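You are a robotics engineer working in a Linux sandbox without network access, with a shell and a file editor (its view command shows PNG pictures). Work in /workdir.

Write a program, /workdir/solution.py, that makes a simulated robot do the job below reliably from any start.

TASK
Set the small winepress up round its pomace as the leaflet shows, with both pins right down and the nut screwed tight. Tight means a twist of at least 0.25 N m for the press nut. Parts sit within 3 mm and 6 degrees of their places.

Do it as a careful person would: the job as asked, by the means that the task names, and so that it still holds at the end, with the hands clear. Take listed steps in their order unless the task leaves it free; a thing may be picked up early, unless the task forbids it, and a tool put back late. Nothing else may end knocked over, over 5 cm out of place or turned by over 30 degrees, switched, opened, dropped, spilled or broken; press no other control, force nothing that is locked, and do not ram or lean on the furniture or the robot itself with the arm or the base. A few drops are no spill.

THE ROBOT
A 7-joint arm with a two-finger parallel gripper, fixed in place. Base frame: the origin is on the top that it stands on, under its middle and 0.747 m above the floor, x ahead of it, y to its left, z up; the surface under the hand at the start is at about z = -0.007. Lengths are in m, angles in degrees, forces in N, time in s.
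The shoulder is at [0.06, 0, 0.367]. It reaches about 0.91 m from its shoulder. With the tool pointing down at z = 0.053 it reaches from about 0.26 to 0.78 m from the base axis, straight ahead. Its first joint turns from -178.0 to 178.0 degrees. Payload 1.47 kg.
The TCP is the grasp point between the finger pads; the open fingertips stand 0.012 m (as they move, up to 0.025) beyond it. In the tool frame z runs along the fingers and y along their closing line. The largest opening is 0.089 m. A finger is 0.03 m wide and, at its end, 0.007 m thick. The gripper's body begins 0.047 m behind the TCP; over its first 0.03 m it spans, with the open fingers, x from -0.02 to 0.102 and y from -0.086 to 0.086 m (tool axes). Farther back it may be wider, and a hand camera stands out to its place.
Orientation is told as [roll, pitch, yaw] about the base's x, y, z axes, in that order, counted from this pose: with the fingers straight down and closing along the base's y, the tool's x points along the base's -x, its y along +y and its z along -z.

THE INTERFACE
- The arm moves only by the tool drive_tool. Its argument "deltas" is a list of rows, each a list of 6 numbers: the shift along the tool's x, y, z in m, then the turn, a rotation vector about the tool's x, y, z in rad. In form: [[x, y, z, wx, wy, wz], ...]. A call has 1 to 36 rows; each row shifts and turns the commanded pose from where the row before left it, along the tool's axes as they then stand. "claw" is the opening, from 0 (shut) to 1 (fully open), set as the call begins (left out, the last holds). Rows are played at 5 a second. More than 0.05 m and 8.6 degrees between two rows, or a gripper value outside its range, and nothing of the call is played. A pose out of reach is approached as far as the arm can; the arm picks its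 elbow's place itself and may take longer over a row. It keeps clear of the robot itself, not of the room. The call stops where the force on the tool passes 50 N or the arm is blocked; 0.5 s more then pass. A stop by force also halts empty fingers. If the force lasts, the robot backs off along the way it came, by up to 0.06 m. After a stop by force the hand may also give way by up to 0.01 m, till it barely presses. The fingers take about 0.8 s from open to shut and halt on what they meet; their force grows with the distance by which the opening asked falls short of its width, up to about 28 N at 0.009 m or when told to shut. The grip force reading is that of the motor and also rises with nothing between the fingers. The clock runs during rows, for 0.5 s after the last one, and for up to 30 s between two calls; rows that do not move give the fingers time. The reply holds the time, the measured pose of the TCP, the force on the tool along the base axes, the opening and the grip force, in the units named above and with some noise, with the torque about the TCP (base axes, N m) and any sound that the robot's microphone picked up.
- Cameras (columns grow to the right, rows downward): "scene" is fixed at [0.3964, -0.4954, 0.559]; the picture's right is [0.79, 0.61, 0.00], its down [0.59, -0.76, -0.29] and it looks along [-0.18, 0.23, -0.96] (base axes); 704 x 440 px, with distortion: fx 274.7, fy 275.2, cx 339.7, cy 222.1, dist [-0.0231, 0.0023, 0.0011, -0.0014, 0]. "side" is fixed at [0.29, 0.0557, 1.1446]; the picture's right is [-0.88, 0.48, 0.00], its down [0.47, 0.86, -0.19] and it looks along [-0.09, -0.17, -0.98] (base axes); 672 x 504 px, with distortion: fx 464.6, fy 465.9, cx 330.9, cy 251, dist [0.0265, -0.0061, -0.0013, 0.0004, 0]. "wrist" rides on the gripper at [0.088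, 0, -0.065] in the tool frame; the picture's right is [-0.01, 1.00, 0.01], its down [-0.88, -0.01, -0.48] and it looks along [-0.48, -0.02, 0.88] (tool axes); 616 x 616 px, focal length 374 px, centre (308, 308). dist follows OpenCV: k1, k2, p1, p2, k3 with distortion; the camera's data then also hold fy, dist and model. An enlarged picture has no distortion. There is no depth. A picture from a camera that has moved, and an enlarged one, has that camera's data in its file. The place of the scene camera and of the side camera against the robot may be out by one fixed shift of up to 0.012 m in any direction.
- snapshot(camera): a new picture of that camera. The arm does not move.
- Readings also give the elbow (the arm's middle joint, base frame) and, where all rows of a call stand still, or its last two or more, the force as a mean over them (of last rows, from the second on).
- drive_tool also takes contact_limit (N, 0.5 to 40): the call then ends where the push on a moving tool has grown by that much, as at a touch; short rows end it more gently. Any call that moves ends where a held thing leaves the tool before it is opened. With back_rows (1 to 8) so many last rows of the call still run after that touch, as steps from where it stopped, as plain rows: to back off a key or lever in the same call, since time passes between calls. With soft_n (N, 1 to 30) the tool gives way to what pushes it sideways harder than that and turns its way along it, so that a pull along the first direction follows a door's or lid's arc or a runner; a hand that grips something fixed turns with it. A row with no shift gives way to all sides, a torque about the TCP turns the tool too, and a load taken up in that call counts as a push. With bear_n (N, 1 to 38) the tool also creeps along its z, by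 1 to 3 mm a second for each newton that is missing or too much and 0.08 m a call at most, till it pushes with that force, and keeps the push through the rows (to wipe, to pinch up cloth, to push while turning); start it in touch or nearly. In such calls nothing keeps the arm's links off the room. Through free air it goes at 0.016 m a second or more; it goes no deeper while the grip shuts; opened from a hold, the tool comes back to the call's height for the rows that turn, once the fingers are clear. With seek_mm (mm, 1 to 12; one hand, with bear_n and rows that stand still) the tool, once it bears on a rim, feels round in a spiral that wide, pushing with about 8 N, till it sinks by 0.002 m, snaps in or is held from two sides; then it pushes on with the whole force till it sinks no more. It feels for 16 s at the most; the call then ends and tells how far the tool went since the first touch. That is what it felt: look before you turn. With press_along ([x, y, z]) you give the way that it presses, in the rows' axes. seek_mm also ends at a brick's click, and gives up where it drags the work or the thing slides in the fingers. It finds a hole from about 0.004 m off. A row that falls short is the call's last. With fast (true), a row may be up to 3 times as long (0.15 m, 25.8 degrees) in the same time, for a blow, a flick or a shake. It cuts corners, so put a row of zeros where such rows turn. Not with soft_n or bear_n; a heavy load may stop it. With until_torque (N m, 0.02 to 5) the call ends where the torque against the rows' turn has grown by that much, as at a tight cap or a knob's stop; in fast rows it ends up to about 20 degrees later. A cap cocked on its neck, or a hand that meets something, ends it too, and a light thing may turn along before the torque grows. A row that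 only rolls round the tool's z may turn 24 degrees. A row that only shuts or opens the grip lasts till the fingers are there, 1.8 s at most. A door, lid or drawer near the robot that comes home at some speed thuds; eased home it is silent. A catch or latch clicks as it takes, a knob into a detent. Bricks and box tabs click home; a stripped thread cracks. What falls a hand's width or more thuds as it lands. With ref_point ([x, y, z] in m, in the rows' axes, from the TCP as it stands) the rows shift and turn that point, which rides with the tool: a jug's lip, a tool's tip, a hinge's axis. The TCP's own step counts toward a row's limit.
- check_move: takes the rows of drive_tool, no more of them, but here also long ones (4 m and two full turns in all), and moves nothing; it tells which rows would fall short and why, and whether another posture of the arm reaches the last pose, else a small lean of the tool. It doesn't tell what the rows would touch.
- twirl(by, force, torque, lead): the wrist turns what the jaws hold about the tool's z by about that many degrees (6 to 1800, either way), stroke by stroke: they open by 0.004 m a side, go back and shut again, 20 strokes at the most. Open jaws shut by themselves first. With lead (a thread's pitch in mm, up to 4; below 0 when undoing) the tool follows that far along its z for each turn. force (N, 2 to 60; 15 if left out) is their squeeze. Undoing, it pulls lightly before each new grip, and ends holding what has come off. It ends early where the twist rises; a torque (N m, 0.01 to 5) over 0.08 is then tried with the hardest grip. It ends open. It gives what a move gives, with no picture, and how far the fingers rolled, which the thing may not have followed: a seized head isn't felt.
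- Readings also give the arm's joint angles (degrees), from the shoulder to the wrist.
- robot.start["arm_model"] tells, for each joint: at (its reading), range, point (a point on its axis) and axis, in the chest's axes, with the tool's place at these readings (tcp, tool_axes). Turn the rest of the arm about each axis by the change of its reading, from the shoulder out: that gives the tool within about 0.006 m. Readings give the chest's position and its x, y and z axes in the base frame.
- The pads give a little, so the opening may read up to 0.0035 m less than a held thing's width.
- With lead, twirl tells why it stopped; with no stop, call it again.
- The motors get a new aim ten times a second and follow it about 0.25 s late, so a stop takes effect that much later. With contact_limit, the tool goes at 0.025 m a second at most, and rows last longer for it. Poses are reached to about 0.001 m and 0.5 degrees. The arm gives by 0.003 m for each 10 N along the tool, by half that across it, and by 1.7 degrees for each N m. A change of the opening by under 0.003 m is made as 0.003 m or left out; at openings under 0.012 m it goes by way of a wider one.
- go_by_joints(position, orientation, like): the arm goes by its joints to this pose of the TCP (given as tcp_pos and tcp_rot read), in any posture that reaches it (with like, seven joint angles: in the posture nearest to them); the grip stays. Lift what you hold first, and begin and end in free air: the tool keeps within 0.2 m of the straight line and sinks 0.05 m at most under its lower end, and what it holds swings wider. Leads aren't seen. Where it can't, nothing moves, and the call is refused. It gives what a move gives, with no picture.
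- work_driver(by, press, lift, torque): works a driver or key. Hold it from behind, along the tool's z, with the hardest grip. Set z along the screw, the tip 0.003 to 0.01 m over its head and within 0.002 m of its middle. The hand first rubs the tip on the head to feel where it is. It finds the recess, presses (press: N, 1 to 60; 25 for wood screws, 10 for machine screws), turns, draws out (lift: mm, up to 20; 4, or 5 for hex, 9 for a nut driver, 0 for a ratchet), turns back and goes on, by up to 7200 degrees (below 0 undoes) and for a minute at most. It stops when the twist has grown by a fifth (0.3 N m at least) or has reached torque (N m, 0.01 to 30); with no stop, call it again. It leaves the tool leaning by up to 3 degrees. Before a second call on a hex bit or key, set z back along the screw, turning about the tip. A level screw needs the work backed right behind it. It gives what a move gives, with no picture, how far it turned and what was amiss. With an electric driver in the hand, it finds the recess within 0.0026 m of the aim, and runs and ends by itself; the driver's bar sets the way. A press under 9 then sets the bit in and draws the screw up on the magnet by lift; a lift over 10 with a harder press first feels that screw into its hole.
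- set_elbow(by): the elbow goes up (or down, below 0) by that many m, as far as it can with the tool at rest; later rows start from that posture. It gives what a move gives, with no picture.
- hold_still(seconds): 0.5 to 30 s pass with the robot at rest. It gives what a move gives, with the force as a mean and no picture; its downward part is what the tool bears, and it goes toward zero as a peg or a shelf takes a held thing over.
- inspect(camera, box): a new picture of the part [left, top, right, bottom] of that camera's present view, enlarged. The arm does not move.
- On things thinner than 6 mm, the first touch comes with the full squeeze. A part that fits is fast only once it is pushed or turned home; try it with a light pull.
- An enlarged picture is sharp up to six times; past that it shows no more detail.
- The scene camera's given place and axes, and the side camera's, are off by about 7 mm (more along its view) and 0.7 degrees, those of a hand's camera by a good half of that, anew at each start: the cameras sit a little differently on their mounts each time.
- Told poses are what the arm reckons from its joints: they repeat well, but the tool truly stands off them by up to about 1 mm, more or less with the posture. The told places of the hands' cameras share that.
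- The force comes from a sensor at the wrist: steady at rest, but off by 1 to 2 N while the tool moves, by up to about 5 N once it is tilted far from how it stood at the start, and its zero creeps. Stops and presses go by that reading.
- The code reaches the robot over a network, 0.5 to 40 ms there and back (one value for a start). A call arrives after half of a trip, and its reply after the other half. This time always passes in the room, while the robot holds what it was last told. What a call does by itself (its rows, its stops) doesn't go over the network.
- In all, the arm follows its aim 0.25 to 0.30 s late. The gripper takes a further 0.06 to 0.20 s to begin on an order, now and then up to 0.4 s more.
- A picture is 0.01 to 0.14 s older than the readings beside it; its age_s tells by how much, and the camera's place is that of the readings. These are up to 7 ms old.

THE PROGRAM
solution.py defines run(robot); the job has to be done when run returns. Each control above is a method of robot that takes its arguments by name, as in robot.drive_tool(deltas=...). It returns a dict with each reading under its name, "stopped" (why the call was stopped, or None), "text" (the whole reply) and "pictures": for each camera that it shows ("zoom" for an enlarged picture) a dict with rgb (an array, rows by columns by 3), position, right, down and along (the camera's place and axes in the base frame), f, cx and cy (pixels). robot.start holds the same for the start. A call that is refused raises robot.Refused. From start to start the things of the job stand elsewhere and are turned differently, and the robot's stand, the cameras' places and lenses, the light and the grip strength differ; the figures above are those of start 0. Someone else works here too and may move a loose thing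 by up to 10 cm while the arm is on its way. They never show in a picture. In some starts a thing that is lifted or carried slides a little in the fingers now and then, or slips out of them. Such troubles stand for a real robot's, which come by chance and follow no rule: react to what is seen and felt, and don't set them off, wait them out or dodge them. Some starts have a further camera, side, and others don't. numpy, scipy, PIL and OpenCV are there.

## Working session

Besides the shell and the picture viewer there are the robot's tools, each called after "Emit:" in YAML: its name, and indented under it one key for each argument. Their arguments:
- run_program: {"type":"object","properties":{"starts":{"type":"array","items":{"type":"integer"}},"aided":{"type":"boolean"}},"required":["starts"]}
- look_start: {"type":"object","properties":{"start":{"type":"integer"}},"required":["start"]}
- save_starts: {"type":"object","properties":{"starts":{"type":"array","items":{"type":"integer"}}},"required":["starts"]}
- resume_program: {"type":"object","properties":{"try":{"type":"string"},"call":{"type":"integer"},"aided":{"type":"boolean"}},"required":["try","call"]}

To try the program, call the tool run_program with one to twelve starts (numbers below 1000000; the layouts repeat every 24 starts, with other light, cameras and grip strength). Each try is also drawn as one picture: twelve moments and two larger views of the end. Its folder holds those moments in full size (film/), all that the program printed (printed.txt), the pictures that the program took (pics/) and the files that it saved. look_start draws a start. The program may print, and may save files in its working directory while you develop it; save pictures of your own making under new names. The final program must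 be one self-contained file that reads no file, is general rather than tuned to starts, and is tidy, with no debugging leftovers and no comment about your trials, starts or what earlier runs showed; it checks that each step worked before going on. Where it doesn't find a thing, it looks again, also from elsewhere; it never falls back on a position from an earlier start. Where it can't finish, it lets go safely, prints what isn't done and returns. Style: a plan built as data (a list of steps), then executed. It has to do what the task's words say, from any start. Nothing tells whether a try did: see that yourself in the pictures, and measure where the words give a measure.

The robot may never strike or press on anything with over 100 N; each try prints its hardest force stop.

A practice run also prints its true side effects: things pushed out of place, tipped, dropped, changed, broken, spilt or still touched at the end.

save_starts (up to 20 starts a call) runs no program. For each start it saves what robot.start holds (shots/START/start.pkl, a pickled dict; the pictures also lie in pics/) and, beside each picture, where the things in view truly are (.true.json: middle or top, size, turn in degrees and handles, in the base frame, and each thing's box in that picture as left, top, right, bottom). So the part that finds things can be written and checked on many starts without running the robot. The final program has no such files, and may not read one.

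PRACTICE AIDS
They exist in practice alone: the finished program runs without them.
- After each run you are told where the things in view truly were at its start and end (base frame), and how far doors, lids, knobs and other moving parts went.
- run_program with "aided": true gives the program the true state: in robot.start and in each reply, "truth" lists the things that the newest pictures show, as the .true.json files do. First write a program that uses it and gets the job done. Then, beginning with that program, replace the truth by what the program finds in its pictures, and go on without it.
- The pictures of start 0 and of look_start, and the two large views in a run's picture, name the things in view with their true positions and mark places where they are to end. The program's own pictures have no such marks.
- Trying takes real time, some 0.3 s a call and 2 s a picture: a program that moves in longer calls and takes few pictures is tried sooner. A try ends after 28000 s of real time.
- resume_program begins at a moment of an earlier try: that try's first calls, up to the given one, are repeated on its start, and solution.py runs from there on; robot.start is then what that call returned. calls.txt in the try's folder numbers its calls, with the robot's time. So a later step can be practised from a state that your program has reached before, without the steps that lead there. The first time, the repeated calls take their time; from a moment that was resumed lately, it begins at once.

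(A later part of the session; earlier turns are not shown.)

```bash
cd /workdir && cat src/e_arm.py src/f_plan.py
```

```text
# ---------------------------------------------------------------- the arm

class Kinematics:
    """The arm's chain of joints, from the model that the robot gives."""

    def __init__(self, start):
        model, chest = start["arm_model"], np.array(start["chest position"])
        self.zero = np.radians(model["at"])
        self.limits = np.radians(np.array(model["range"]) + np.outer([6, 6, 6, 1.5, 6, 6, 6], [1, -1])).T
        self.pivots, self.axes = np.array(model["point"]) + chest, unit(np.array(model["axis"]))
        self.tool = shift(*(model["tcp"] + chest))
        self.tool[:3, :3] = np.transpose(model["tool_axes"])
        self.shoulder = self.pivots[0]

    def forward(self, joints):
        """Tool poses, joint places and joint axes for rows of joint angles."""
        chain = np.tile(np.eye(4), (len(joints), 1, 1))
        pivots, axes = [], []
        for angles, pivot, axis in zip((joints - self.zero).T, self.pivots, self.axes):
            pivots.append(chain[:, :3, :3] @ pivot + chain[:, :3, 3])
            axes.append(chain[:, :3, :3] @ axis)
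            link = np.tile(np.eye(4), (len(joints), 1, 1))
            link[:, :3, :3] = Rotation.from_rotvec(np.outer(angles, axis)).as_matrix()
            link[:, :3, 3] = pivot - link[:, :3, :3] @ pivot
            chain = chain @ link
        return chain @ self.tool, np.stack(pivots, 1), np.stack(axes, 1)

    def solve(self, poses):
        """Elbow-up joint angles for these tool poses, whether they reach them, and the joints' places."""
        poses = np.array(poses)
        polar = np.radians([self.to_polar(pose)[[0, 3]] for pose in poses])
        joints = np.c_[polar[:, 0], np.tile([0.2, 0, 1.8, 0, 1.0], (len(poses), 1)), -polar[:, 1]]
        for count in range(28):
            tools, pivots, axes = self.forward(joints)
            turns = Rotation.from_matrix(poses[:, :3, :3] @ tools[:, :3, :3].transpose(0, 2, 1)).as_rotvec()
            miss = np.c_[poses[:, :3, 3] - tools[:, :3, 3], 0.3 * turns][..., None]
            effect = np.concatenate([np.cross(axes, tools[:, None, :3, 3] - pivots), 0.3 * axes], 2)
            ease = (joints * [0, 0, -0.3, 0, -0.1, 0, 0] * (count < 18))[..., None]
            cause = effect.transpose(0, 2, 1)
            step = (ease + effect @ np.linalg.solve(cause @ effect + 2e-4 * np.eye(6), miss - cause @ ease))[..., 0]
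            joints = np.clip(joints + step / np.maximum(1, np.abs(step).max(1, keepdims=True) / 0.4), *self.limits)
        stretch = norm(pivots[:, 5] - self.shoulder) / (norm(pivots[:, 3] - self.shoulder) + norm(pivots[:, 5] - pivots[:, 3]))
        return np.degrees(joints), (norm(miss[..., 0]) < MM) & (stretch < 0.988), pivots

    def to_polar(self, pose):
        """A tool pose as bearing, distance and height about the first joint, then spin, lean and cant."""
        out = pose[:3, 3] - self.shoulder
        angles = Rotation.from_matrix((turn("z", -bearing(out)) @ pose @ DOWN)[:3, :3]).as_euler("ZYX", degrees=True)
        return np.array([bearing(out), norm(out[:2]), pose[2, 3], *angles])

    def from_polar(self, polar):
        angle, distance, height, spin, lean, cant = polar
        return (shift(*self.shoulder[:2]) @ turn("z", angle) @ shift(distance, 0, height)
                @ turn("z", spin) @ turn("y", lean) @ turn("x", cant) @ DOWN)

    def sweep(self, stations, fineness=1):
        """Tool poses, a row apart, that lead round the robot through these polar stations."""
        poses = []
        for a, b in zip(stations, stations[1:]):
            change = b - a
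            length = norm([np.radians(change[0]) * max(a[1], b[1]), change[1], change[2]])
            angle = np.hypot(change[0] + change[3], change[4]) + abs(change[5])
            count = int(np.ceil(fineness * max(length / 0.04, angle / 8.3) - 1e-6))
            poses += [self.from_polar(a + change * (k + 1) / count) for k in range(count)]
        return poses


def between(a, b, step=0.045, angle=8.4):
    """Poses on the straight way from a to b."""
    twist = to_twist(inverse(a) @ b)
    count = max(1, int(np.ceil(max(norm(twist[:3]) / step, np.degrees(norm(twist[3:])) / angle))))
    return [a @ from_twist(twist * (k + 1) / count) for k in range(count)]


class Arm:
    """Moves the tool and keeps track of its commanded pose."""

    def __init__(self, robot):
        self.robot = robot
        self.kinematics = Kinematics(robot.start)
        self.reading = robot.start
        self.aim = self.pose
        self.mount = np.eye(4)

    @property
    def pose(self):
        pose = shift(*self.reading["tcp_pos"])
        pose[:3, :3] = Rotation.from_euler("xyz", self.reading["tcp_rot"], degrees=True).as_matrix()
        return pose @ turn("y", 180)

    @property
    def opening(self):
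        return self.reading["opening"] / MM

    def look(self):
        picture = self.robot.snapshot(camera="wrist")["pictures"]["wrist"]
        return View(picture, self.mount, self.pose, round(self.opening))

    def follow(self, poses, opening=None, rest=0, **options):
        """Drives through the poses; True if nothing stopped the tool."""
        if opening is not None:
            options["claw"] = float(np.clip(opening / WIDEST, 0, 1))
        poses = list(poses) + [poses[-1]] * rest
        for first in range(0, len(poses), 36):
            batch = poses[first:first + 36]
            rows = [to_twist(inverse(a) @ b).round(7).tolist() for a, b in zip([self.aim] + batch, batch)]
            self.reading = self.robot.drive_tool(deltas=rows, **options)
            lag = to_twist(inverse(batch[-1]) @ self.pose)
            stopped = self.reading["stopped"] or "out of reach" in self.reading["text"]
            gave_way = stopped or {"soft_n", "bear_n"} & set(options)
            self.aim = self.pose if gave_way else batch[-1] @ from_twist(lag * (0.4 if len(rows) > 8 else 0.0))
            if stopped:
                return False
        return True

    def line(self, goal, step=0.045, **options):
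        return self.follow(between(self.aim, goal, step), **options)

    def rise(self, height, step=0.02, **options):
        return self.line(shift(z=height) @ self.aim, step, **options)

    def set_fingers(self, opening):
        self.follow([self.aim], opening)

    def can_follow(self, poses):
        """Asks the robot whether it reaches these poses in turn."""
        poses = [poses[round(k)] for k in np.linspace(0, len(poses) - 1, min(len(poses), 36))]
        rows = [to_twist(inverse(a) @ b).tolist() for a, b in zip([self.aim] + poses, poses)]
        return "fall short" not in self.robot.check_move(deltas=rows)["text"]

    def take_posture(self, pose):
        """Goes to a pose in free air, with the elbow up."""
        joints = self.kinematics.solve([pose])[0][0]
        angles = Rotation.from_matrix((pose @ turn("y", 180))[:3, :3]).as_euler("xyz", degrees=True)
        self.reading = self.robot.go_by_joints(position=pose[:3, 3].tolist(), orientation=angles.tolist(),
                                               like=joints.tolist())
        self.aim = self.pose



# ---------------------------------------------------------------- choosing grips and routes

def cheapest(options, rough, extra):
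    """The option for which the rough and the extra cost add up to least, and that sum."""
    best, least = None, np.inf
    for option in sorted(options, key=rough):
        if rough(option) >= least:
            break
        cost = rough(option) + extra(option)
        if cost < least:
            best, least = option, cost
    return best, least


def crowding(tree, points, margin):
    """A cost for each row of points that grows as they come within the margin of the tree's points."""
    nearness = (1 - np.minimum(tree.query(points, distance_upper_bound=margin)[0] / margin, 1)) ** 2
    return 10 * nearness.max(-1) + 40 * nearness.mean(-1)


def tightness(tool, opening, cloud):
    """A cost for how near the hand comes to the points; endless where it would touch them."""
    local = apply(inverse(tool), cloud)
    local = local[((local > [-0.085, -0.115, -0.275]) & (local < [0.14, 0.115, 0.035])).all(1)]
    hulls, cost = hand_hulls(opening), 0.0
    for part, least, ample in ((hulls[:2] + hulls[5:7], 1.0, 4.0), (hulls[2:5] + hulls[7:], 3.5, 18.0)):
        gap = hull_distance(part, local).min(initial=1.0) / MM
        cost += np.inf if gap < least else 3 * (max(ample - gap, 0) / (ample - least)) ** 2
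    return cost


class Planner:
    def __init__(self, kinematics, scene):
        self.kinematics, self.scene = kinematics, scene

    def strain(self, tools, known):
        """A cost for the arm's posture at each tool pose; endless where it is out of reach."""
        joints, reached, pivots = self.kinematics.solve(tools)
        low, high = np.degrees(self.kinematics.limits)
        spare = np.minimum(joints - low, high - joints)
        shares = np.linspace(0, 1, 8)[:, None, None]
        links = np.concatenate([pivots[:, a] + shares * (pivots[:, b] - pivots[:, a]) for a, b in ((3, 5), (5, 6))])
        links = links.transpose(1, 0, 2)
        cost = 3 * (np.maximum(1 - spare / [20, 20, 20, 5, 20, 20, 25], 0) ** 2).sum(1)
        return np.where(reached, cost + crowding(known, links, 0.1) + crowding(self.scene.unknown, links, 0.1), np.inf)

    def choose(self, thing, ways, grips):
        """The best grip to take a thing and bring it along one of the ways, each a list of its poses.

        Gives the grip, the thing's pose (as it may be counted turned), the way, and the cost.
        """
        cloud = self.scene.cloud(thing)
        known = cKDTree(cloud)
        lifts = [[shift(z=z) @ thing.pose @ spin for z in (0, 0.025, 0.06)] for spin in thing.kind.turns]
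        ends = {}
        for grip in grips:
            for index, way in enumerate(lifts + ways):
                ends[grip, index] = [pose @ grip.tool for pose in way]
        strains = self.strain([tools[k] for tools in ends.values() for k in (0, -1)], known)
        strains = dict(zip(ends, strains.reshape(-1, 2).max(1)))

        @lru_cache(maxsize=None)
        def nearness(grip, index):
            opening, tools = grip.wide if index < len(lifts) else grip.loose, ends[grip, index]
            hands = np.array([apply(tool, hand_cloud(opening)) for tool in tools])
            corners = np.array([apply(tool, np.vstack(hand_solids(opening)) * MM) for tool in tools])
            if corners[..., 2].min() < self.scene.table + 1.5 * MM:
                return np.inf
            return max(tightness(tool, opening, cloud) for tool in tools) + crowding(self.scene.unknown, hands, 0.03).max()

        def rough(option):
            grip, take, bring = option
            return grip.cost + strains[grip, take] + strains[grip, bring]

        def extra(option):
            grip, take, bring = option
            return nearness(grip, take) + nearness(grip, bring)

        options = itertools.product(grips, range(len(lifts)), range(len(lifts), len(lifts + ways)))
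        best, cost = cheapest(options, rough, extra)
        if best is None:
            return None, None, None, cost
        return best[0], lifts[best[1]][0], (lifts + ways)[best[2]], cost

    def route(self, start, goal, opening, held=None):
        """Three legs of tool poses (up, across, down) that keep the hand and its load clear of things."""
        kinematics, known = self.kinematics, cKDTree(self.scene.cloud(held))
        body = np.vstack([hand_cloud(opening)] + ([apply(held.local, held.shape.coarse)] if held else []))
        a, b = tuple(kinematics.to_polar(start)), tuple(kinematics.to_polar(goal))

        def sweep(stations, fineness=1):
            return kinematics.sweep(np.array(stations), fineness)

        @lru_cache(maxsize=None)
        def length(*pair):
            return 0.05 * len(sweep(pair))

        @lru_cache(maxsize=None)
        def risk(*pair):
            tools = sweep(pair, 2)
            if not tools:
                return 0.0
            points = np.array([apply(tool, body) for tool in tools])
            near = 3 * crowding(known, points, 0.035) + crowding(self.scene.unknown, points, 0.045)
            return (near + 0.2 * self.strain(tools, known)).sum() / 2

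        def climbs(end, height, span):
            distance, height = float(np.clip(end[1], *span)), max(end[2], height)
            return [[end, (end[0], *corner, *end[3:]), (end[0], distance, height, *end[3:])]
                    for corner in {(distance, height), (end[1], height), (distance, end[2])}]

        options = [up + down[::-1] for height in (0, 0.24, 0.3, 0.36, 0.42, 0.5)
                   for span in ((0, 1), (0.3, 0.6), (0.33, 0.42))
                   for up in climbs(a, height, span) for down in climbs(b, height, span)]
        best, _ = cheapest(options, lambda way: sum(map(length, way, way[1:])), lambda way: sum(map(risk, way, way[1:])))
        if best is None:
            raise Trouble("the arm has no way there")
        return [sweep(pair) for pair in zip(best, best[1:])]

    def free_spots(self, thing):
        """Places on the table, within easy reach, where there is room for the thing; the nearest first."""
        scene = self.scene
        spots = np.array([self.kinematics.from_polar([angle, distance, scene.table, 0, 0, 0])[:3, 3]
                          for angle in range(-100, 91, 5) for distance in np.arange(0.3, 0.66, 0.025)])
        room = cKDTree(np.vstack([scene.cloud(thing), scene.unknown.data])[:, :2]).query(spots[:, :2])[0]
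        room -= thing.shape.radius
        order = np.argsort(norm(spots - thing.pose[:3, 3]) - 8 * np.minimum(room, 0.05))
        return spots[order[room[order] > 0.015]]
```

```bash
cd /workdir && cat src/g_job.py dev/trace.py dev/build.sh dev/lib.py
```

```text
# ---------------------------------------------------------------- looking and handling

STANDING = (4, 4, 0.3, 0.1, 0.1, 3)
LEANING = (3, 3, 0.5, 2, 2, 0.1)
NEAR = (10, 7, 5, 3, 2, 1.5)


class Job:
    def __init__(self, robot):
        self.arm = Arm(robot)
        self.kinematics = self.arm.kinematics
        self.scene = Scene()
        self.planner = Planner(self.kinematics, self.scene)
        self.base = self.held = self.grip = None

    # ---- moving about

    def travel(self, goal, opening=None):
        """Brings the tool to a pose in free air."""
        arm = self.arm
        legs = self.planner.route(arm.aim, goal, round(max(arm.opening, opening or 0)), self.held)
        up, onward = (sum((leg + leg[-1:] for leg in part), []) for part in (legs[:2], legs[2:]))
        if not arm.can_follow(up + onward + [goal]):
            arm.follow(up or [arm.aim])
            arm.take_posture(arm.aim)
            up = []
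        if not arm.follow(up + onward + [goal], opening) or apart(arm.pose, goal)[0] > 4 * MM:
            raise Trouble("the arm did not get there")

    def sweep_to(self, polar):
        kinematics = self.kinematics
        if not self.arm.follow(kinematics.sweep([kinematics.to_polar(self.arm.aim), np.array(polar)]) or [self.arm.aim], rest=1):
            raise Trouble("the arm was stopped")

    # ---- the survey

    def overview(self, distance=0.46):
        """Pictures of the whole table from above."""
        arm, views = self.arm, []
        here = self.kinematics.to_polar(arm.aim)[0]
        arm.rise(0.48 - arm.aim[2, 3], 0.045, opening=WIDEST)
        arm.take_posture(self.kinematics.from_polar([here, 0.42, 0.5, 0, -27, 0]))
        for angle in np.linspace(-100, 88, 8)[::1 if here < 0 else -1]:
            self.sweep_to([angle, distance, 0.5, 0, -27, 0])
            views.append(arm.look())
        return views

    def find_base(self, views):
        """Finds the base, looks at it from four sides and learns from that how the camera sits."""
        arm, scene, shape = self.arm, self.scene, BASE.shape
        pose = Search(views, REACH_LOW, REACH_HIGH, scene.table, 0.005).likely(shape, np.eye(4), 0, 1)[0]
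        angle, distance = self.kinematics.to_polar(pose @ DOWN)[:2]
        self.sweep_to([angle, distance, 0.45, -135, 0, 0])
        for spin in (-135, -45, 45, 135):
            self.sweep_to([angle, distance, 0.33, spin, 0, 0])
            views.append(arm.look())
        pose = fit(shape, pose, views[-4:], (8, 8, 8, 0.01, 0.01, 0.1), reaches=(18, 14, 10, 6))
        for rough in (True, False):
            pose, arm.mount = calibrate(shape, pose, views)
            scene.table = pose[2, 3]
            for view in views:
                view.pose = view.told @ arm.mount
            if rough:
                search = Search(views[-4:], pose[:2, 3] - 0.145, pose[:2, 3] + 0.145, scene.table, 0.002)
                marks = search.likely(Shape(*base_marks()), np.eye(4), 360, 1)[0]
                pose = shift(*pose[:3, 3]) @ turn("z", yaw_of(marks))
        if likeness(shape, pose, views[-4:]) < 0.7:
            raise Trouble("the press base was not found")
        self.base = Thing(BASE, pose)
        scene.things = [self.base]

    def survey(self):
        scene, views = self.scene, self.overview()
        self.find_base(views)
        search = Search(views[:-4], REACH_LOW, REACH_HIGH, scene.table, 0.0025)
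        for kind in (HALF, BOARD, PLATE, NUT, PIN_BLOCK, BLOCK):
            for _ in range(kind.count):
                pose = scene.spot(kind, search, scene.besides())
                if pose is None:
                    raise Trouble(f"a {kind.name} was not found")
                scene.things.append(Thing(kind, pose))
        scene.things += [Thing(PIN, shift(x, 0, 0.005), *scene.all_of(PIN_BLOCK)) for x in (-0.025, 0.025)]
        scene.carve(views)

    # ---- measuring

    def measure(self, thing, views, freedom, frame=None, reaches=NEAR):
        """Brings a thing's pose up to date; False if the pictures do not show it about there."""
        others = self.scene.besides(thing)
        pose = fit(thing.shape, thing.pose, views, freedom, others, reaches, frame)
        if likeness(thing.shape, pose, views, others) < SEEN:
            return False
        thing.pose = pose
        return True

    def measure_held(self, views):
        if not self.measure(self.held, views, (1.5, 0.3, 1.0, 0.7, 3, 2), self.arm.pose @ self.grip.anchor):
            raise Trouble(f"the {self.held.kind.name} is not in the fingers as it was")

    def check_hold(self):
        if abs(self.arm.opening - self.grip.width + 1) > 4.5:
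            raise Trouble(f"the fingers do not hold the {self.held.kind.name}")

    def sight(self):
        """Measures the held thing and the base in one picture."""
        self.check_hold()
        views = [self.arm.look()]
        self.measure_held(views)
        self.measure(self.base, views, (0.5, 0.5, 0.1, 0.01, 0.01, 0.1), reaches=(5, 3, 2, 1.5))

    # ---- taking and putting

    def take(self, thing, grip):
        """Picks a thing up and checks how it lies in the fingers."""
        arm = self.arm
        self.travel(shift(z=0.06) @ thing.pose @ grip.tool, grip.wide)
        views = [arm.look()]
        if thing.kind is PIN:
            self.measure(thing.holder, views, STANDING)
        if not self.measure(thing, views, LEANING if thing.kind is PIN else STANDING):
            raise Trouble(f"the {thing.kind.name} is not where it was")
        grasp = thing.pose @ grip.tool
        arm.line(shift(z=0.04) @ grasp)
        if not arm.line(grasp, contact_limit=5):
            raise Trouble("the fingers met something")
        arm.set_fingers(0)
        self.held, self.grip = thing, grip
        thing.give_to(arm)
        thing.local = shift(y=-(thing.local @ grip.tool)[1, 3]) @ thing.local
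        self.check_hold()
        arm.rise(0.06 if thing.kind is PIN else 0.025, 0.008)
        self.measure_held([arm.look()])

    def carry(self, pose, step=0.045, **options):
        """Moves the held thing straight to a pose; True if nothing stopped it."""
        return self.arm.line(pose @ inverse(self.held.local), step, **options)

    def let_go(self, holder):
        self.arm.set_fingers(self.grip.loose)
        self.held.give_to(holder)
        self.held = None
        self.arm.rise(0.06, 0.015)

    def park(self, thing):
        """Moves a thing to a free place where it can be taken with a better grip."""
        ways = []
        for spot in self.planner.free_spots(thing)[:40:8]:
            swing = bearing(spot - self.kinematics.shoulder) - bearing(thing.pose[:3, 3] - self.kinematics.shoulder)
            pose = shift(*spot) @ turn("z", yaw_of(thing.pose) + swing)
            ways.append([shift(z=0.04) @ pose, pose])
        grip, pose, way, _ = self.planner.choose(thing, ways, thing.kind.grips)
        if grip is None:
            raise Trouble(f"the hand cannot get at the {thing.kind.name}")
        thing.pose = pose
        self.take(thing, grip)
        self.travel(way[0] @ inverse(thing.local))
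        self.carry(shift(z=-0.004) @ way[1], contact_limit=4)
        self.let_go(None)

    def fetch(self, step):
        """Takes a part for the step to the beginning of its way; gives its seat, turned to suit the grip."""
        seats = [step.seat @ spin for spin in step.kind.turns]
        ways = [[self.base.pose @ shift(*np.array(offset) * MM) @ seat for offset in step.way] for seat in seats]
        loose = [thing for thing in self.scene.all_of(step.kind) if thing.holder is not self.base]
        for parked in (False, True):
            choices = [(thing, *self.planner.choose(thing, ways, step.kind.grips)) for thing in loose]
            thing, grip, pose, way, cost = min(choices, key=lambda choice: choice[-1])
            if cost < AWKWARD or parked:
                break
            self.park(thing)
        if grip is None:
            raise Trouble(f"no grip serves for the {step.kind.name}")
        thing.pose = pose
        self.take(thing, grip)
        self.travel(way[0] @ inverse(thing.local))
        return inverse(self.base.pose) @ way[-1]

    def at(self, seat, x=0.0, y=0.0, z=0.0):
        """The pose that lies off a seat by so many millimetres along the base's axes."""
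        return self.base.pose @ shift(x * MM, y * MM, z * MM) @ seat

    def height_over(self, seat):
        return (self.held.pose[2, 3] - self.at(seat)[2, 3]) / MM

    def verify(self, thing, seat):
        views = [self.arm.look()]
        self.measure(self.base, views, (0.5, 0.5, 0.1, 0.01, 0.01, 0.1), reaches=(5, 3, 2, 1.5))
        seen = self.measure(thing, views, (2, 2, 0.5, 0.5, 0.5, 2 if thing.kind.symmetry else 0.01))
        distance, angle = apart(thing.pose, self.at(seat))
        if not seen or distance > 2.5 * MM or angle > 4:
            raise Trouble(f"the {thing.kind.name} does not sit in its place")


# ---------------------------------------------------------------- the steps

def close_in(job, step, seat):
    """Lowers a cage half beside the pomace and slides it in, so that the lugs pass between each other."""
    out = step.way[0][1]
    job.sight()
    job.carry(job.at(seat, *step.way[0]))
    job.carry(job.at(seat, 0, out, -4), contact_limit=5)
    job.sight()
    floor = job.height_over(seat)
    job.carry(job.at(seat, 0, out, floor + 1.2))
    job.carry(job.at(seat, 0, 0, floor + 1.2), contact_limit=6)
    job.sight()
    job.carry(job.at(seat, 0, 0, floor - 0.5))


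def insert_pin(job, step, seat):
    job.sight()
    job.carry(job.at(seat, z=PIN_SHAFT + 4))
    job.sight()
    job.carry(job.at(seat, z=PIN_SHAFT + 3))
    job.carry(job.at(seat, z=-3), contact_limit=8)


def lay_on(job, step, seat):
    job.sight()
    for offset in step.way[:-1]:
        job.carry(job.at(seat, *offset), contact_limit=4)
    job.sight()
    job.carry(job.at(seat, *step.way[-2]))
    job.carry(job.at(seat, z=-5), contact_limit=4)


def screw_on(job, step, seat):
    arm = job.arm
    job.sight()
    job.carry(job.at(seat, z=8))
    job.sight()
    job.carry(job.at(seat, z=7))
    job.carry(job.at(seat, z=-12), contact_limit=4)
    job.sight()
    for stroke in range(16):
        free = arm.follow([arm.aim @ turn("z", 20 * k) for k in range(1, 10)], bear_n=4, until_torque=0.4)
        if not free:
            break
        job.sight()
        here = arm.aim
        arm.set_fingers(job.grip.wide)
        job.held.give_to(job.base)
        arm.rise(0.032)
        arm.follow([arm.aim @ turn("z", -20 * k) for k in range(1, 10)])
        arm.line(here @ turn("z", -180), contact_limit=5)
        arm.set_fingers(0)
        job.held.pose = job.held.pose @ turn("z", 180)
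        job.held.give_to(arm)


@dataclass(eq=False)
class Step:
    """A part, its seat in the base's axes, the offsets (mm) by which it comes there, and how it is put in."""
    name: str
    kind: Kind
    seat: np.ndarray
    way: list
    action: object


def seat_at(x, z, yaw=0):
    return shift(x * MM, 0, z * MM) @ turn("z", yaw)


def from_above(*heights):
    return [(0, 0, height) for height in (*heights, 0)]


def from_side(y):
    return [(0, y, 45), (0, y, 0), (0, y / 2, 0), (0, 0, 0)]


PIN_SEAT = TRAY_FLOOR + TOP_LUG - PIN_SHAFT
BOARD_TOP = POMACE_TOP + BOARD_HEIGHT
BLOCK_TOP = BOARD_TOP + BLOCK_HEIGHT

PLAN = [
    Step("first cage half", HALF, seat_at(0, TRAY_FLOOR), from_side(22), close_in),
    Step("second cage half", HALF, seat_at(0, TRAY_FLOOR, 180), from_side(-22), close_in),
    Step("first pin", PIN, seat_at(SOCKET_X, PIN_SEAT), from_above(125, 40), insert_pin),
    Step("second pin", PIN, seat_at(-SOCKET_X, PIN_SEAT), from_above(125, 40), insert_pin),
    Step("first board", BOARD, seat_at(0, POMACE_TOP), [(0, 15, 65), (0, 1, 45), (0, 1, 10), (0, 0, 0)], lay_on),
    Step("second board", BOARD, seat_at(0, POMACE_TOP, 180), [(0, -15, 65), (0, -1, 45), (0, -1, 20), (0, 0, 0)], lay_on),
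    Step("first block", BLOCK, seat_at(BLOCK_X, BOARD_TOP), [(10, 0, 55), (0, 0, 35), (0, 0, 0)], lay_on),
    Step("second block", BLOCK, seat_at(-BLOCK_X, BOARD_TOP), [(-10, 0, 55), (0, 0, 35), (0, 0, 0)], lay_on),
    Step("plate", PLATE, seat_at(0, BLOCK_TOP), from_above(75, 54), lay_on),
    Step("nut", NUT, seat_at(0, SPINDLE_TOP - 4), from_above(30), screw_on),
]


def run(robot):
    job = Job(robot)
    job.survey()
    for step in PLAN:
        seat = job.fetch(step)
        thing = job.held
        step.action(job, step, seat)
        job.let_go(job.base)
        job.verify(thing, seat)


# ======================= development tracing (not part of the final file)
import pickle, time, traceback, os
np.set_printoptions(suppress=True, precision=1, linewidth=200, floatmode='fixed')
_L = open('log.txt', 'w'); _S = dict(job=None, n=0, truth=[], k=0, step=None)
def log(*a): print(*a, file=_L, flush=True)
def _tw(p):
    t = to_twist(p); return np.r_[t[:3] * 1000, np.degrees(t[3:])]
def _rel(p):
    j = _S['job']; q = inverse(j.base.pose) @ p if j and j.base else p
    return np.r_[q[:3, 3] * 1000, yaw_of(q), np.degrees(q[:2, 2])]
_KNOWN = ('t:', 'tcp_', 'contact_force', 'ft_torque', 'opening', 'finger_force', 'joint angles', 'elbow', 'joints allow', 'chest', 'mean force', 'truth')
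class _Robot:
    def __init__(s, r): s.r = r; s.start = r.start; s.Refused = r.Refused
    def __getattr__(s, name):
        f = getattr(s.r, name)
        def call(**kw):
            _S['n'] += 1
            try: r = f(**kw)
            except s.r.Refused as e: log(f"  #{_S['n']} {name} REFUSED {e}"); raise
            if 'truth' in r and name in ('snapshot', 'inspect'): _S['truth'] = r['truth']
            if name in ('snapshot', 'inspect'): _S['pic'] = _S['n']; return r
            extra = ' | '.join(l for l in r['text'].split('\n') if not l.startswith(_KNOWN))
            if name == 'check_move':
                if 'every row' not in extra: log(f"  #{_S['n']} check: {extra}")
                return r
            p = shift(*r['tcp_pos']); p[:3, :3] = Rotation.from_euler('xyz', r['tcp_rot'], degrees=True).as_matrix(); p = p @ turn('y', 180)
            j = _S['job']; o = {k: (round(v, 2) if isinstance(v, float) else v) for k, v in kw.items() if k not in ('deltas', 'position', 'orientation', 'like')}
            w = ('H', _rel(p @ j.held.local)) if j and j.held and j.held.holder is j.arm else ('T', _rel(p @ DOWN))
            log(f"  #{_S['n']} {r['t']:.1f} {name[:2]}{len(kw.get('deltas', []))} {o or ''} {w[0]}{w[1]} F{r['contact_force']} Mz{r['ft_torque'][2]} o{r['opening']*1000:.1f} g{r['finger_force']:.0f} J{[round(a) for a in r['joint angles']]} {extra[:260]}")
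            return r
        return call
def _overlay(view, shape, pose, others, tag):
    im = np.ascontiguousarray(view.rgb[:, :, ::-1]); k = 1232 / im.shape[1]
    im = cv2.resize(im, None, fx=k, fy=k, interpolation=cv2.INTER_CUBIC)
    for u in (view.project(apply(pose, shape.points[view.edges(shape, pose, others)])) + .5) * k - .5:
        cv2.circle(im, (int(u[0] * 16), int(u[1] * 16)), 20, (0, 255, 0), -1, cv2.LINE_AA, 4)
    cv2.imwrite(f"m{_S['pic']:03d}_{tag}.jpg", im)
_init = Job.__init__
def _ji(s, robot): _init(s, robot); _S['job'] = s
Job.__init__ = _ji
_lk = likeness
def likeness(shape, pose, views, others=()):
    v = _lk(shape, pose, views, others); _S['last'] = (v, pose); return v
def _truth(thing):
    c = apply(thing.pose, thing.shape.middle)
    T = [t for t in _S['truth'] if t['name'].endswith(thing.kind.name)]
    if not T: return ''
    t = min(T, key=lambda t: norm(c - t['centre']))
    return f"err{(c - t['centre']) * 1000} yaw{(yaw_of(thing.pose) - t['yaw'] + 90) % 180 - 90:.1f} tilt {tilt_of(thing.pose):.1f}/{t['tilt']}"
_me = Job.measure
def _measure(s, thing, views, *a, **k):
    before = thing.pose; ok = _me(s, thing, views, *a, **k); v, pose = _S['last']
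    if ok: pose = thing.pose
    fr = s.arm.pose @ s.grip.anchor if thing.holder is s.arm else before
    log(f"  pic{_S['pic']} {thing.kind.name}{' (held)' if thing.holder is s.arm else ''} ok={ok} like={v:.2f} d={_tw(inverse(fr) @ pose @ inverse(before) @ fr)} at{_rel(pose)} {_truth(thing)}")
    if thing is not s.base or not ok: _overlay(views[-1], thing.shape, pose, s.scene.besides(thing), thing.kind.name.replace(' ', ''))
    pickle.dump(dict(kind=thing.kind.name, before=before, after=pose, held=thing.holder is s.arm, anchor=s.grip.anchor if s.grip else None, mount=s.arm.mount, truth=_S['truth'],
        views=[(getattr(w, 'number', 0), w.tool, w.opening) for w in views], others=[(t.kind.name, t.pose) for t in s.scene.things if t is not thing]), _M); _M.flush()
    return ok
_M = open('measures.pkl', 'wb')
Job.measure = _measure
_vi = View.__init__
def _view(s, *a): _vi(s, *a); s.number = _S.get('pic', 0)
View.__init__ = _view
def _wrap(cls, name, show=lambda r: ''):
    f = getattr(cls, name)
    def g(s, *a, **k):
        t0 = time.process_time()
        if cls is Job: log(f"{name} {[getattr(x, 'name', None) or getattr(getattr(x, 'kind', None), 'name', '') for x in a]} (next call {_S['n'] + 1})")
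        if name == 'fetch': _save(s)
        try: r = f(s, *a, **k)
        except Trouble as e: log(f"!! {name}: {e}"); raise
        if cls is not Job: log(f"  {name} {show(r)} cpu {time.process_time() - t0:.1f}")
        return r
    setattr(cls, name, g)
def _save(s):
    T = s.scene.things
    pickle.dump(dict(table=s.scene.table, unknown=s.scene.unknown.data.astype(np.float16), mount=s.arm.mount, aim=s.arm.aim,
        things=[(t.kind.name, t.local, T.index(t.holder) if t.holder in T else None) for t in T]), open(f"state{_S['n']}.pkl", 'wb'))
for _n in ('fetch', 'park', 'take', 'let_go', 'verify', 'survey', 'recover', 'relocate', 'overview'):
    if hasattr(Job, _n): _wrap(Job, _n)
_wrap(Planner, 'choose', lambda r: f"cost {r[-1]:.1f}" + ('' if r[0] is None else f" w{r[0].width} pick{_S['job'].kinematics.to_polar(r[1] @ r[0].tool) * [1, 1000, 1000, 1, 1, 1]} put{_S['job'].kinematics.to_polar(r[2][-1] @ r[0].tool) * [1, 1000, 1000, 1, 1, 1]}"))
_wrap(Planner, 'route', lambda r: str([len(l) for l in r]) + ' z' + str([round(l[-1][2, 3] * 1000) for l in r if l]))
_run = run
def run(robot):
    try: _run(_Robot(robot))
    except Exception as e:
        log(traceback.format_exc()); print('ERR', repr(e))
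    log('cpu', time.process_time())
#!/bin/bash
# build.sh [extra dev files...]
cd /workdir; cat src/*.py "$@" > solution.py; python3 -m py_compile solution.py && rm -rf __pycache__
import sys,glob,pickle,time,os
for _f in sorted(glob.glob('/workdir/src/*.py')): exec(compile(open(_f).read(),_f,'exec'))
np.set_printoptions(suppress=True,precision=2,linewidth=170)
def load(i):
    return pickle.load(open(glob.glob(f'/workdir/runs/01[012]_start{i}/survey.pkl')[0],'rb'))
OFF={'press base':(12.5,0),'cage half':(32,180),'half-moon board':(29.5,180)}
def tpose(t):
    dy,fl=OFF.get(t['name'],(0,0))
    return shift(*t['centre'][:2],t['foot_top_z'][0])@turn('z',t['yaw']+fl)@shift(0,-dy*MM)
def draw(v,shape,pose,others=(),col=(0,255,0),im=None,k=1):
    im=cv2.resize(v.rgb[:,:,::-1],None,fx=k,fy=k,interpolation=cv2.INTER_CUBIC) if im is None else im
    for u in (v.project(apply(pose,shape.points[v.edges(shape,pose,others)]))+.5)*k-.5: cv2.circle(im,(int(u[0]*16),int(u[1]*16)),10,col,-1,cv2.LINE_AA,4)
    return im
def tile(ims,cols,out='/workdir/dev/a.png',w=None):
    if w: ims=[cv2.resize(m,(w,int(w*ims[0].shape[0]/ims[0].shape[1])),interpolation=cv2.INTER_AREA) for m in ims]
    ims=list(ims)+[np.zeros_like(ims[0])]*(-len(ims)%cols)
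    cv2.imwrite(out,np.vstack([np.hstack(ims[i:i+cols]) for i in range(0,len(ims),cols)]))
def truths(T):
    R={}
    for t in T:
        p=tpose(t)
        if not any(apart(p,q)[0]<.01 for q in R.get(t['name'],[])): R.setdefault(t['name'],[]).append(p)
    a,b=R['locking pin']; R['pin block']=[shift(*((a[:2,3]+b[:2,3])/2),R['press base'][0][2,3])@turn('z',bearing(a[:,3]-b[:,3]))]
    return R
def calibrated(i):
    D,T=load(i); R=truths(T); f=f'/tmp/cal{i}.pkl'
    V=[View(p,np.eye(4),tool,o) for tag,p,tool,o in D if tag!='start']
    if not os.path.exists(f):
        B=base_shape(); pickle.dump(calibrate(B,fit(B,R['press base'][0],V[-4:],(8,8,8,.01,.01,4),reaches=(14,10,6)),V),open(f,'wb'))
    p,m=pickle.load(open(f,'rb'))
    for v in V: v.pose=v.told@m
    return V,p,R
```

```bash
cd /workdir && ls; ls runs | tail -30; ls runs/014_start0 runs/014_start0/film; ls dev/*.png; sed -n '/^fetch/,$p' runs/014_start0/log.txt | cut -c1-230
```

```text
dev
pics
runs
shots
solution.py
src
start0
008_start2
009_start2
010_start0
010_start1
010_start2
010_start3
011_start10
011_start11
011_start12
011_start13
011_start14
011_start15
011_start4
011_start5
011_start6
011_start7
011_start8
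011_start9
012_start16
012_start17
012_start18
012_start19
012_start20
012_start21
012_start22
012_start23
013_start2
014_start0
014_start14
014_start21
runs/014_start0:
calls.txt
film
film.png
log.txt
m030_cagehalf.jpg
m035_cagehalf.jpg
m039_cagehalf.jpg
m042_cagehalf.jpg
m045_cagehalf.jpg
m049_cagehalf.jpg
m053_cagehalf.jpg
m058_cagehalf.jpg
m062_cagehalf.jpg
m065_cagehalf.jpg
m068_cagehalf.jpg
m072_cagehalf.jpg
m075_pin.jpg
m075_pinblock.jpg
m080_pin.jpg
m083_pin.jpg
m085_pin.jpg
m090_pin.jpg
measures.pkl
pics
printed.txt
solution.py
state27.pkl
state49.pkl
state72.pkl

runs/014_start0/film:
00_0s.png
01_13s.png
02_18s.png
03_36s.png
04_56s.png
05_67s.png
06_78s.png
07_87s.png
08_102s.png
09_115s.png
10_122s.png
11_137s.png
dev/a.png
dev/b.png
dev/lay.png
dev/leaf.png
dev/scenes0.png
dev/scenes1.png
fetch ['first cage half'] (next call 28)
  choose cost 2.7 w12 pick[  1.1 303.0 107.2  82.2  26.0  -0.0] put[-49.1 418.1 151.2 -64.1  26.0   0.0] cpu 0.4
  choose cost 2.7 w12 pick[-63.1 594.8 107.1 -36.7  26.0  -0.0] put[-49.1 418.1 151.2 -64.1  26.0   0.0] cpu 0.3
take ['cage half', ''] (next call 28)
  route [0, 0, 10, 0, 0] z[167] cpu 0.1
  #29 52.6 dr12 {'claw': 0.34} T[-300.0  -33.5  173.4 -163.6  -24.1   -7.2] F[-0.2, -0.1, 0.2] Mz0.02 o29.7 g0 J[-21, -7, 36, 155, -29, 45, -46] 
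  pic30 cage half ok=True like=0.65 d=[-0.9  0.1 -0.3 -0.0  0.1  0.1] at[-312.0   29.9   -0.3 -163.4   -0.1   -0.1] err[ 0.3 -0.8 -0.6] yaw0.4 tilt 0.1/0
  #31 53.4 dr1  T[-299.6  -33.7  154.0 -163.6  -24.1   -7.2] F[-0.4, 0.1, 0.0] Mz0.03 o29.7 g0 J[-23, -3, 37, 154, -35, 43, -40] 
  #32 55.5 dr1 {'contact_limit': 5} T[-299.5  -34.8  113.4 -163.6  -24.1   -7.2] F[-0.3, -0.4, -0.6] Mz0.02 o29.7 g0 J[-27, 9, 38, 153, -50, 41, -27] 
  #33 56.7 dr1 {'claw': 0.0} T[-298.9  -34.0  113.1 -163.5  -24.1   -6.9] F[-0.9, -0.3, 0.3] Mz0.04 o12.8 g28 J[-27, 9, 38, 153, -50, 41, -28] 
  #34 58.0 dr4  H[-312.6   30.5   24.9 -163.3   -0.0   -0.2] F[-0.3, -0.1, -2.6] Mz0.02 o12.8 g28 J[-27, 2, 40, 154, -40, 42, -36] 
  pic35 cage half (held) ok=True like=0.56 d=[-0.1 -0.3  0.3 -0.3  0.0  0.1] at[-312.4   30.8   25.0 -163.3    0.1   -0.5] err[ 0.8 -0.7 -0.5] yaw0.5 tilt 0.5/1
  route [10, 0, 24, 8, 0] z[500, 500, 196] cpu 1.0
  #37 66.8 dr36  H[  0.3  21.9 392.7  -0.2   0.1  -0.3] F[-0.2, 0.4, -2.6] Mz-0.03 o12.8 g28 J[-59, 4, -2, 85, 22, 106, 56] 
  #38 69.3 dr10  H[ 0.1 19.9 88.9 -0.0 -0.0  0.2] F[0.0, 0.2, -2.4] Mz-0.01 o12.8 g28 J[-60, 15, 3, 122, 24, 61, 41] 
  pic39 cage half (held) ok=True like=0.57 d=[ 0.4  0.0 -0.5 -0.2 -0.1 -0.2] at[ 0.8 19.7 89.3  0.2  0.1  0.3] err[-0.1 -0.0 -0.1] yaw0.0 tilt 0.3/0
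  pic39 press base ok=True like=0.73 d=[-0.1  0.1  0.0  0.0  0.0  0.0] at[ 0.0  0.0  0.0  0.0  0.0 -0.0] err[ 0.9 -0.1 19.8] yaw-0.2 tilt 0.0/0
  #40 70.1 dr1  H[ 0.6 21.5 88.7  0.2  0.1  0.3] F[-0.4, 0.0, -2.1] Mz-0.03 o12.8 g28 J[-60, 15, 3, 121, 24, 61, 41] 
  #41 72.8 dr2 {'contact_limit': 5} H[ 0.3 20.7 45.2  0.2  0.1  0.3] F[-0.2, 0.1, -2.5] Mz-0.02 o12.8 g28 J[-60, 20, 3, 122, 25, 55, 38] stopped in row 2: the force on the tool changed by as much as was asked; the commanded pose n
  pic42 cage half (held) ok=True like=0.57 d=[-0.4  0.1 -0.1 -0.2 -0.0  0.3] at[-0.2 20.0 45.8  0.1  0.1  0.6] err[-0.1  0.6 -0.8] yaw-0.2 tilt 0.6/1
  pic42 press base ok=True like=0.79 d=[ 0.1 -0.1 -0.0  0.0 -0.0  0.0] at[ 0.0  0.0  0.0 -0.0  0.0 -0.0] err[ 0.7 -0.1 19.8] yaw-0.2 tilt 0.0/0
  #43 73.6 dr1  H[-0.0 22.0 46.5 -0.4 -0.3 -0.2] F[-0.4, 0.1, -2.8] Mz-0.03 o12.8 g28 J[-60, 20, 3, 123, 26, 54, 38] 
  #44 75.0 dr1 {'contact_limit': 6} H[ 0.3  0.5 46.8 -0.4 -0.3 -0.2] F[-0.1, 0.1, -2.4] Mz-0.01 o12.8 g28 J[-61, 17, 2, 127, 26, 53, 36] 
  pic45 cage half (held) ok=True like=0.57 d=[ 0.0 -0.2  0.0  0.0 -0.0 -0.3] at[ 0.5  0.9 46.7 -0.1 -0.3 -0.3] err[ 0.1  0.1 -0.4] yaw0.7 tilt 0.4/0
  pic45 press base ok=True like=0.69 d=[ 0.1  0.3 -0.0  0.0  0.0  0.0] at[ 0.0  0.0  0.0  0.0  0.0 -0.0] err[ 0.9 -0.3 19.8] yaw-0.2 tilt 0.0/0
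  #46 75.8 dr1  H[ 0.2  0.8 45.2 -0.0 -0.2 -0.2] F[-0.3, 0.2, -2.0] Mz-0.01 o12.8 g28 J[-61, 17, 2, 127, 26, 53, 36] 
let_go ['press base'] (next call 47)
  #47 76.7 dr1 {'claw': 0.22} H[ 0.2  0.9 45.2 -0.0 -0.2 -0.2] F[-0.5, 0.3, -0.3] Mz-0.03 o20.0 g0 J[-61, 17, 2, 127, 26, 53, 36] 
  #48 78.1 dr4  T[  5.7  63.9 218.5  -0.1  24.6  -1.2] F[-0.2, 0.0, -0.5] Mz-0.02 o20.0 g0 J[-60, 10, 1, 125, 24, 62, 40] 
verify ['cage half', ''] (next call 49)
  pic49 press base ok=True like=0.86 d=[ 0.1 -0.2  0.0  0.0  0.0  0.0] at[ 0.0  0.0  0.0  0.0  0.0 -0.0] err[ 0.7 -0.3 19.8] yaw-0.1 tilt 0.0/0
  pic49 cage half ok=True like=0.63 d=[-0.7 -0.1 -0.5 -0.1  0.5 -0.3] at[-0.4  0.8 44.7 -0.3  0.3 -0.1] err[ 0.4  0.2 -0.4] yaw0.6 tilt 0.3/0
fetch ['second cage half'] (next call 50)
  choose cost 2.7 w12 pick[-62.3 582.8 105.9 142.4  35.0   0.0] put[-60.2 307.4 150.0 -52.9  35.0   0.0] cpu 0.2
take ['cage half', ''] (next call 50)
  route [4, 0, 24, 5, 0] z[360, 360, 166] cpu 0.4
  #51 86.5 dr36 {'claw': 0.34} T[ 191.6  139.9  173.0 -167.1  -32.2   -7.7] F[-0.3, -0.1, 0.0] Mz0.02 o29.9 g0 J[-64, 25, 5, 118, -74, 24, -74] 
  #52 87.2 dr1 {'claw': 0.34} T[ 190.9  141.3  173.1 -167.1  -32.2   -7.7] F[-0.3, 0.0, -0.2] Mz0.03 o29.9 g0 J[-64, 26, 5, 118, -74, 25, -74] 
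  pic53 cage half ok=True like=0.74 d=[ 0.4 -0.2 -0.2  0.0 -0.0 -0.1] at[214.9  79.7  -0.3  13.2  -0.1   0.0] err[-0.4 -0.7 -0.5] yaw0.1 tilt 0.1/0
  #54 88.0 dr1  T[ 191.9  141.1  153.2 -167.1  -32.2   -7.5] F[-0.8, -0.6, -0.3] Mz0.08 o29.9 g0 J[-63, 28, 3, 117, -77, 24, -71] 
  #55 90.2 dr1 {'contact_limit': 5} T[ 191.8  140.2  113.0 -167.1  -32.1   -7.5] F[-0.3, 0.0, -0.1] Mz0.03 o29.9 g0 J[-61, 34, 1, 115, -84, 22, -63] 
  #56 91.3 dr1 {'claw': 0.0} T[ 191.6  140.7  113.2 -167.3  -32.0   -7.6] F[0.1, -0.2, -0.1] Mz0.04 o13.6 g27 J[-63, 34, 3, 115, -84, 23, -63] 
  #57 92.6 dr4  H[214.7  78.1  24.5  13.2   0.0   0.2] F[-0.4, -0.3, -2.3] Mz0.03 o13.6 g28 J[-64, 30, 4, 116, -80, 24, -68] 
  pic58 cage half (held) ok=True like=0.56 d=[-0.7  0.0 -0.5  1.7  0.0  1.9] at[212.2  77.1  25.7  10.6  -0.0   0.5] err[-0.6 -0.7  0.2] yaw-0.5 tilt 0.5/1
  route [0, 10, 24, 0, 8] z[500, 500, 194] cpu 1.7
  #60 102.1 dr36  H[ -0.7 -21.6 394.5 179.9   0.1  -0.2] F[-0.1, -0.1, -2.5] Mz-0.01 o13.6 g28 J[-72, -12, -7, 103, 19, 118, 38] 
  #61 104.6 dr10  H[ -1.4 -22.3  89.1 179.9   0.1  -0.1] F[-0.3, 0.3, -2.5] Mz-0.03 o13.6 g28 J[-72, 2, -5, 140, 20, 70, 22] 
  pic62 cage half (held) ok=True like=0.60 d=[ 0.1  0.1  0.1  0.0  0.0 -0.2] at[  -1.6  -22.2   89.1 -179.9    0.1   -0.3] err[ 0.9  0.7 -0.3] yaw-0.0 tilt 0.3/0
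  pic62 press base ok=True like=0.80 d=[-0.2 -0.1  0.0 -0.0  0.0 -0.0] at[ 0.0  0.0  0.0  0.0  0.0 -0.0] err[ 0.7 -0.1 19.8] yaw-0.1 tilt 0.0/0
  #63 105.4 dr1  H[  -1.2  -22.0   89.3 -179.9    0.1   -0.3] F[-0.3, 0.3, -2.5] Mz-0.03 o13.6 g28 J[-72, 2, -5, 140, 20, 70, 22] 
  #64 108.1 dr2 {'contact_limit': 5} H[  -0.1  -22.8   45.0 -179.9   -0.3    0.0] F[-0.1, 0.0, -2.4] Mz-0.02 o13.6 g28 J[-71, 8, -5, 141, 22, 63, 20] stopped in row 2: the force on the tool changed by as much as was asked; the com
  pic65 cage half (held) ok=True like=0.61 d=[-0.0  0.0 -0.1 -0.0 -0.2 -0.2] at[  -0.7  -22.7   45.1 -179.7   -0.0   -0.0] err[ 1.4  0.3 -0.2] yaw0.2 tilt 0.1/0
  pic65 press base ok=True like=0.72 d=[ 0.0 -0.1  0.0 -0.0 -0.0  0.0] at[ 0.0  0.0  0.0  0.0  0.0 -0.0] err[ 0.6 -0.0 19.8] yaw-0.1 tilt 0.0/0
  #66 108.9 dr1  H[  0.0 -21.1  46.2 179.8   0.4  -0.2] F[0.0, 0.2, -2.5] Mz0.0 o13.6 g28 J[-71, 9, -5, 140, 22, 63, 20] 
  #67 110.3 dr1 {'contact_limit': 6} H[ -0.4   0.6  46.3 179.9   0.4  -0.0] F[-0.3, 0.7, -2.9] Mz-0.01 o13.6 g28 J[-70, 11, -4, 138, 23, 63, 21] 
  pic68 cage half (held) ok=True like=0.61 d=[ 0.3 -0.0  0.3  0.1  0.1  0.1] at[  0.1   0.5  45.9 179.8   0.2   0.0] err[ 1.3  0.5 -0.3] yaw-0.4 tilt 0.2/0
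  pic68 press base ok=True like=0.79 d=[ 0.2  0.1 -0.0  0.0 -0.0  0.0] at[ 0.0  0.0  0.0  0.0  0.0 -0.0] err[ 0.6 -0.2 19.8] yaw-0.1 tilt 0.0/0
  #69 111.1 dr1  H[  0.4   0.9  45.1 179.7   0.2  -0.2] F[-0.3, 0.4, -1.5] Mz-0.03 o13.6 g28 J[-70, 11, -4, 138, 24, 63, 21] 
let_go ['press base'] (next call 70)
  #70 112.0 dr1 {'claw': 0.22} H[  0.5   0.9  45.1 179.7   0.2  -0.2] F[0.0, 0.3, -0.3] Mz-0.01 o20.0 g0 J[-70, 11, -4, 138, 24, 63, 21] 
  #71 113.4 dr4  T[  9.6 -64.1 218.5   1.2  32.8   1.5] F[-0.1, 0.1, -0.2] Mz-0.01 o20.0 g0 J[-70, 2, -5, 136, 21, 72, 25] 
verify ['cage half', ''] (next call 72)
  pic72 press base ok=True like=0.82 d=[-0.1 -0.3 -0.0  0.0 -0.0 -0.0] at[ 0.0  0.0  0.0 -0.0  0.0 -0.0] err[ 0.4 -0.0 19.8] yaw-0.1 tilt 0.0/0
  pic72 cage half ok=True like=0.70 d=[ 0.4  0.1 -0.7  0.1  0.0  0.0] at[  0.1   0.8  44.5 179.7   0.1  -0.1] err[ 1.4  0.5 -0.8] yaw0.6 tilt 0.1/0
fetch ['first pin'] (next call 73)
  choose cost 0.3 w16 pick[-75.6 722.0 122.3 -64.2  -8.0  -0.0] put[-63.6 407.5 164.8 -49.6  -8.0   0.0] cpu 0.5
  choose cost 0.2 w16 pick[ -77.5  672.4  121.8 -137.3   -0.0    0.0] put[-63.8 409.0 164.2 -49.3  -0.0   0.0] cpu 0.6
take ['pin', ''] (next call 73)
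  route [0, 1, 14, 2, 0] z[240, 240, 182] cpu 0.1
  #74 119.4 dr21 {'claw': 0.38} T[ 371.5   80.4  187.3 -101.9    0.2   -0.0] F[-0.4, 0.4, 0.0] Mz0.01 o34.1 g0 J[-66, 51, -19, 67, 17, 64, 129] 
  pic75 pin block ok=True like=0.83 d=[ 0.2  0.3  0.1 -0.0 -0.0  0.1] at[ 382.5  108.3    0.1 -116.6   -0.0    0.0] err[ 0.4 -0.5 -0.1] yaw0.3 tilt 0.0/0
  pic75 pin ok=True like=0.85 d=[-0.8 -0.5 -0.1  0.6  1.0 -0.0] at[ 371.0   86.8    5.0 -101.6   -0.7   -0.9] err[ 1.6 -0.3 -0.7] yaw-74.7 tilt 1.2/1
  #76 120.3 dr1  T[ 368.6   79.3  167.6 -101.9   -0.8   -0.7] F[-0.3, -0.2, -0.6] Mz0.0 o34.1 g0 J[-65, 51, -19, 72, 18, 59, 129] 
  #77 122.4 dr1 {'contact_limit': 5} T[ 368.7   79.6  127.7 -101.9   -0.8   -0.7] F[-0.2, 0.1, -0.2] Mz0.01 o34.1 g0 J[-67, 54, -16, 72, 17, 55, 129] 
  #78 123.6 dr1 {'claw': 0.0} T[ 368.7   79.6  127.7 -101.9   -0.8   -0.7] F[-0.2, 0.0, 0.0] Mz0.01 o15.2 g28 J[-67, 54, -16, 72, 17, 55, 129] 
  #79 125.7 dr8  H[ 371.3   85.9   65.5 -101.6   -0.7   -0.9] F[-0.5, -0.1, -1.0] Mz0.01 o15.2 g28 J[-66, 49, -18, 71, 16, 61, 129] 
  pic80 pin (held) ok=True like=0.85 d=[-0.2 -0.3  0.2  0.0 -0.1  0.1] at[ 371.7   86.3   65.3 -101.6   -0.8   -1.0] err[ 0.8 -0.7 -0.4] yaw-74.8 tilt 1.3/1
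  route [0, 3, 13, 1, 0] z[300, 300, 288] cpu 0.8
  #82 131.3 dr21  H[ 85.1  -0.2 172.7  -0.3   0.3   0.1] F[-0.4, -0.1, -0.8] Mz0.01 o15.2 g28 J[-52, -9, -11, 133, -2, 56, 52] 
  pic83 pin (held) ok=True like=0.88 d=[ 0.1 -0.1  0.2  0.1 -0.1 -0.0] at[ 85.0   0.0 172.5  -0.3   0.4   0.0] err[ 0.5  0.3 -0.3] yaw-75.5 tilt 0.4/0
  pic83 press base ok=True like=0.81 d=[-0.1  0.2  0.0  0.0  0.0 -0.0] at[ 0.0  0.0  0.0 -0.0  0.0 -0.0] err[ 0.6 -0.0 19.8] yaw-0.1 tilt 0.0/0
  #84 132.1 dr1  H[ 84.6  -0.6 147.4  -0.3   0.4   0.0] F[0.0, 0.0, -0.3] Mz0.01 o15.2 g28 J[-52, -7, -11, 136, -2, 51, 51] 
  pic85 pin (held) ok=True like=0.89 d=[ 0.1  0.2  0.4 -0.1  0.3 -0.0] at[ 85.2  -1.0 147.0  -0.3   0.0   0.1] err[ 1.0  0.7 -0.7] yaw-75.4 tilt 0.1/0
  pic85 press base ok=True like=0.83 d=[-0.1 -0.2  0.0 -0.0  0.0 -0.0] at[ 0.0  0.0  0.0 -0.0  0.0 -0.0] err[ 0.5  0.1 19.8] yaw-0.1 tilt 0.0/0
  #86 132.9 dr1  H[ 85.0   0.5 147.0  -0.3   0.0   0.1] F[-0.3, 0.0, -0.6] Mz0.02 o15.2 g28 J[-52, -7, -11, 135, -2, 51, 51] 
  #87 134.4 dr3 {'contact_limit': 8} H[ 86.0   0.2 134.6  -0.3  -0.1   0.0] F[0.1, 0.0, 0.4] Mz0.01 o15.2 g27 J[-52, -6, -12, 136, -2, 49, 51] stopped in row 1: the force on the tool changed by as much as was asked; the commanded 
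let_go ['press base'] (next call 88)
  #88 135.3 dr1 {'claw': 0.27} H[ 85.7   0.1 134.4  -0.3   0.0   0.0] F[-0.3, 0.2, -0.2] Mz0.02 o24.4 g0 J[-52, -6, -12, 136, -2, 49, 51] 
  #89 136.6 dr4  T[ 90.7   0.0 318.2  -0.6  -0.1   0.0] F[-0.2, -0.3, 0.0] Mz0.0 o24.4 g0 J[-52, -11, -11, 131, -2, 60, 52] 
verify ['pin', ''] (next call 90)
  pic90 press base ok=True like=0.81 d=[ 0.1  0.2  0.0 -0.0 -0.0  0.0] at[ 0.0  0.0  0.0 -0.0  0.0 -0.0] err[ 0.7 -0.0 19.8] yaw-0.1 tilt 0.0/0
  pic90 pin ok=True like=0.67 d=[-0.6 -0.2 -0.0 -0.0 -0.0 -0.0] at[ 85.1  -0.1 134.4  -0.3   0.0   0.1] err[ 0.8  0.5 -1.3] yaw-75.4 tilt 0.0/0
!! verify: the pin does not sit in its place
Traceback (most recent call last):
  File "solution.py", line 1424, in run
    try: _run(_Robot(robot))
         ~~~~^^^^^^^^^^^^^^^
  File "solution.py", line 1336, in run
    job.verify(thing, seat)
    ~~~~~~~~~~^^^^^^^^^^^^^
  File "solution.py", line 1409, in g
    try: r = f(s, *a, **k)
             ~^^^^^^^^^^^^
  File "solution.py", line 1228, in verify
    raise Trouble(f"the {thing.kind.name} does not sit in its place")
<run_path>.Trouble: the pin does not sit in its place

cpu 19.596878967
```

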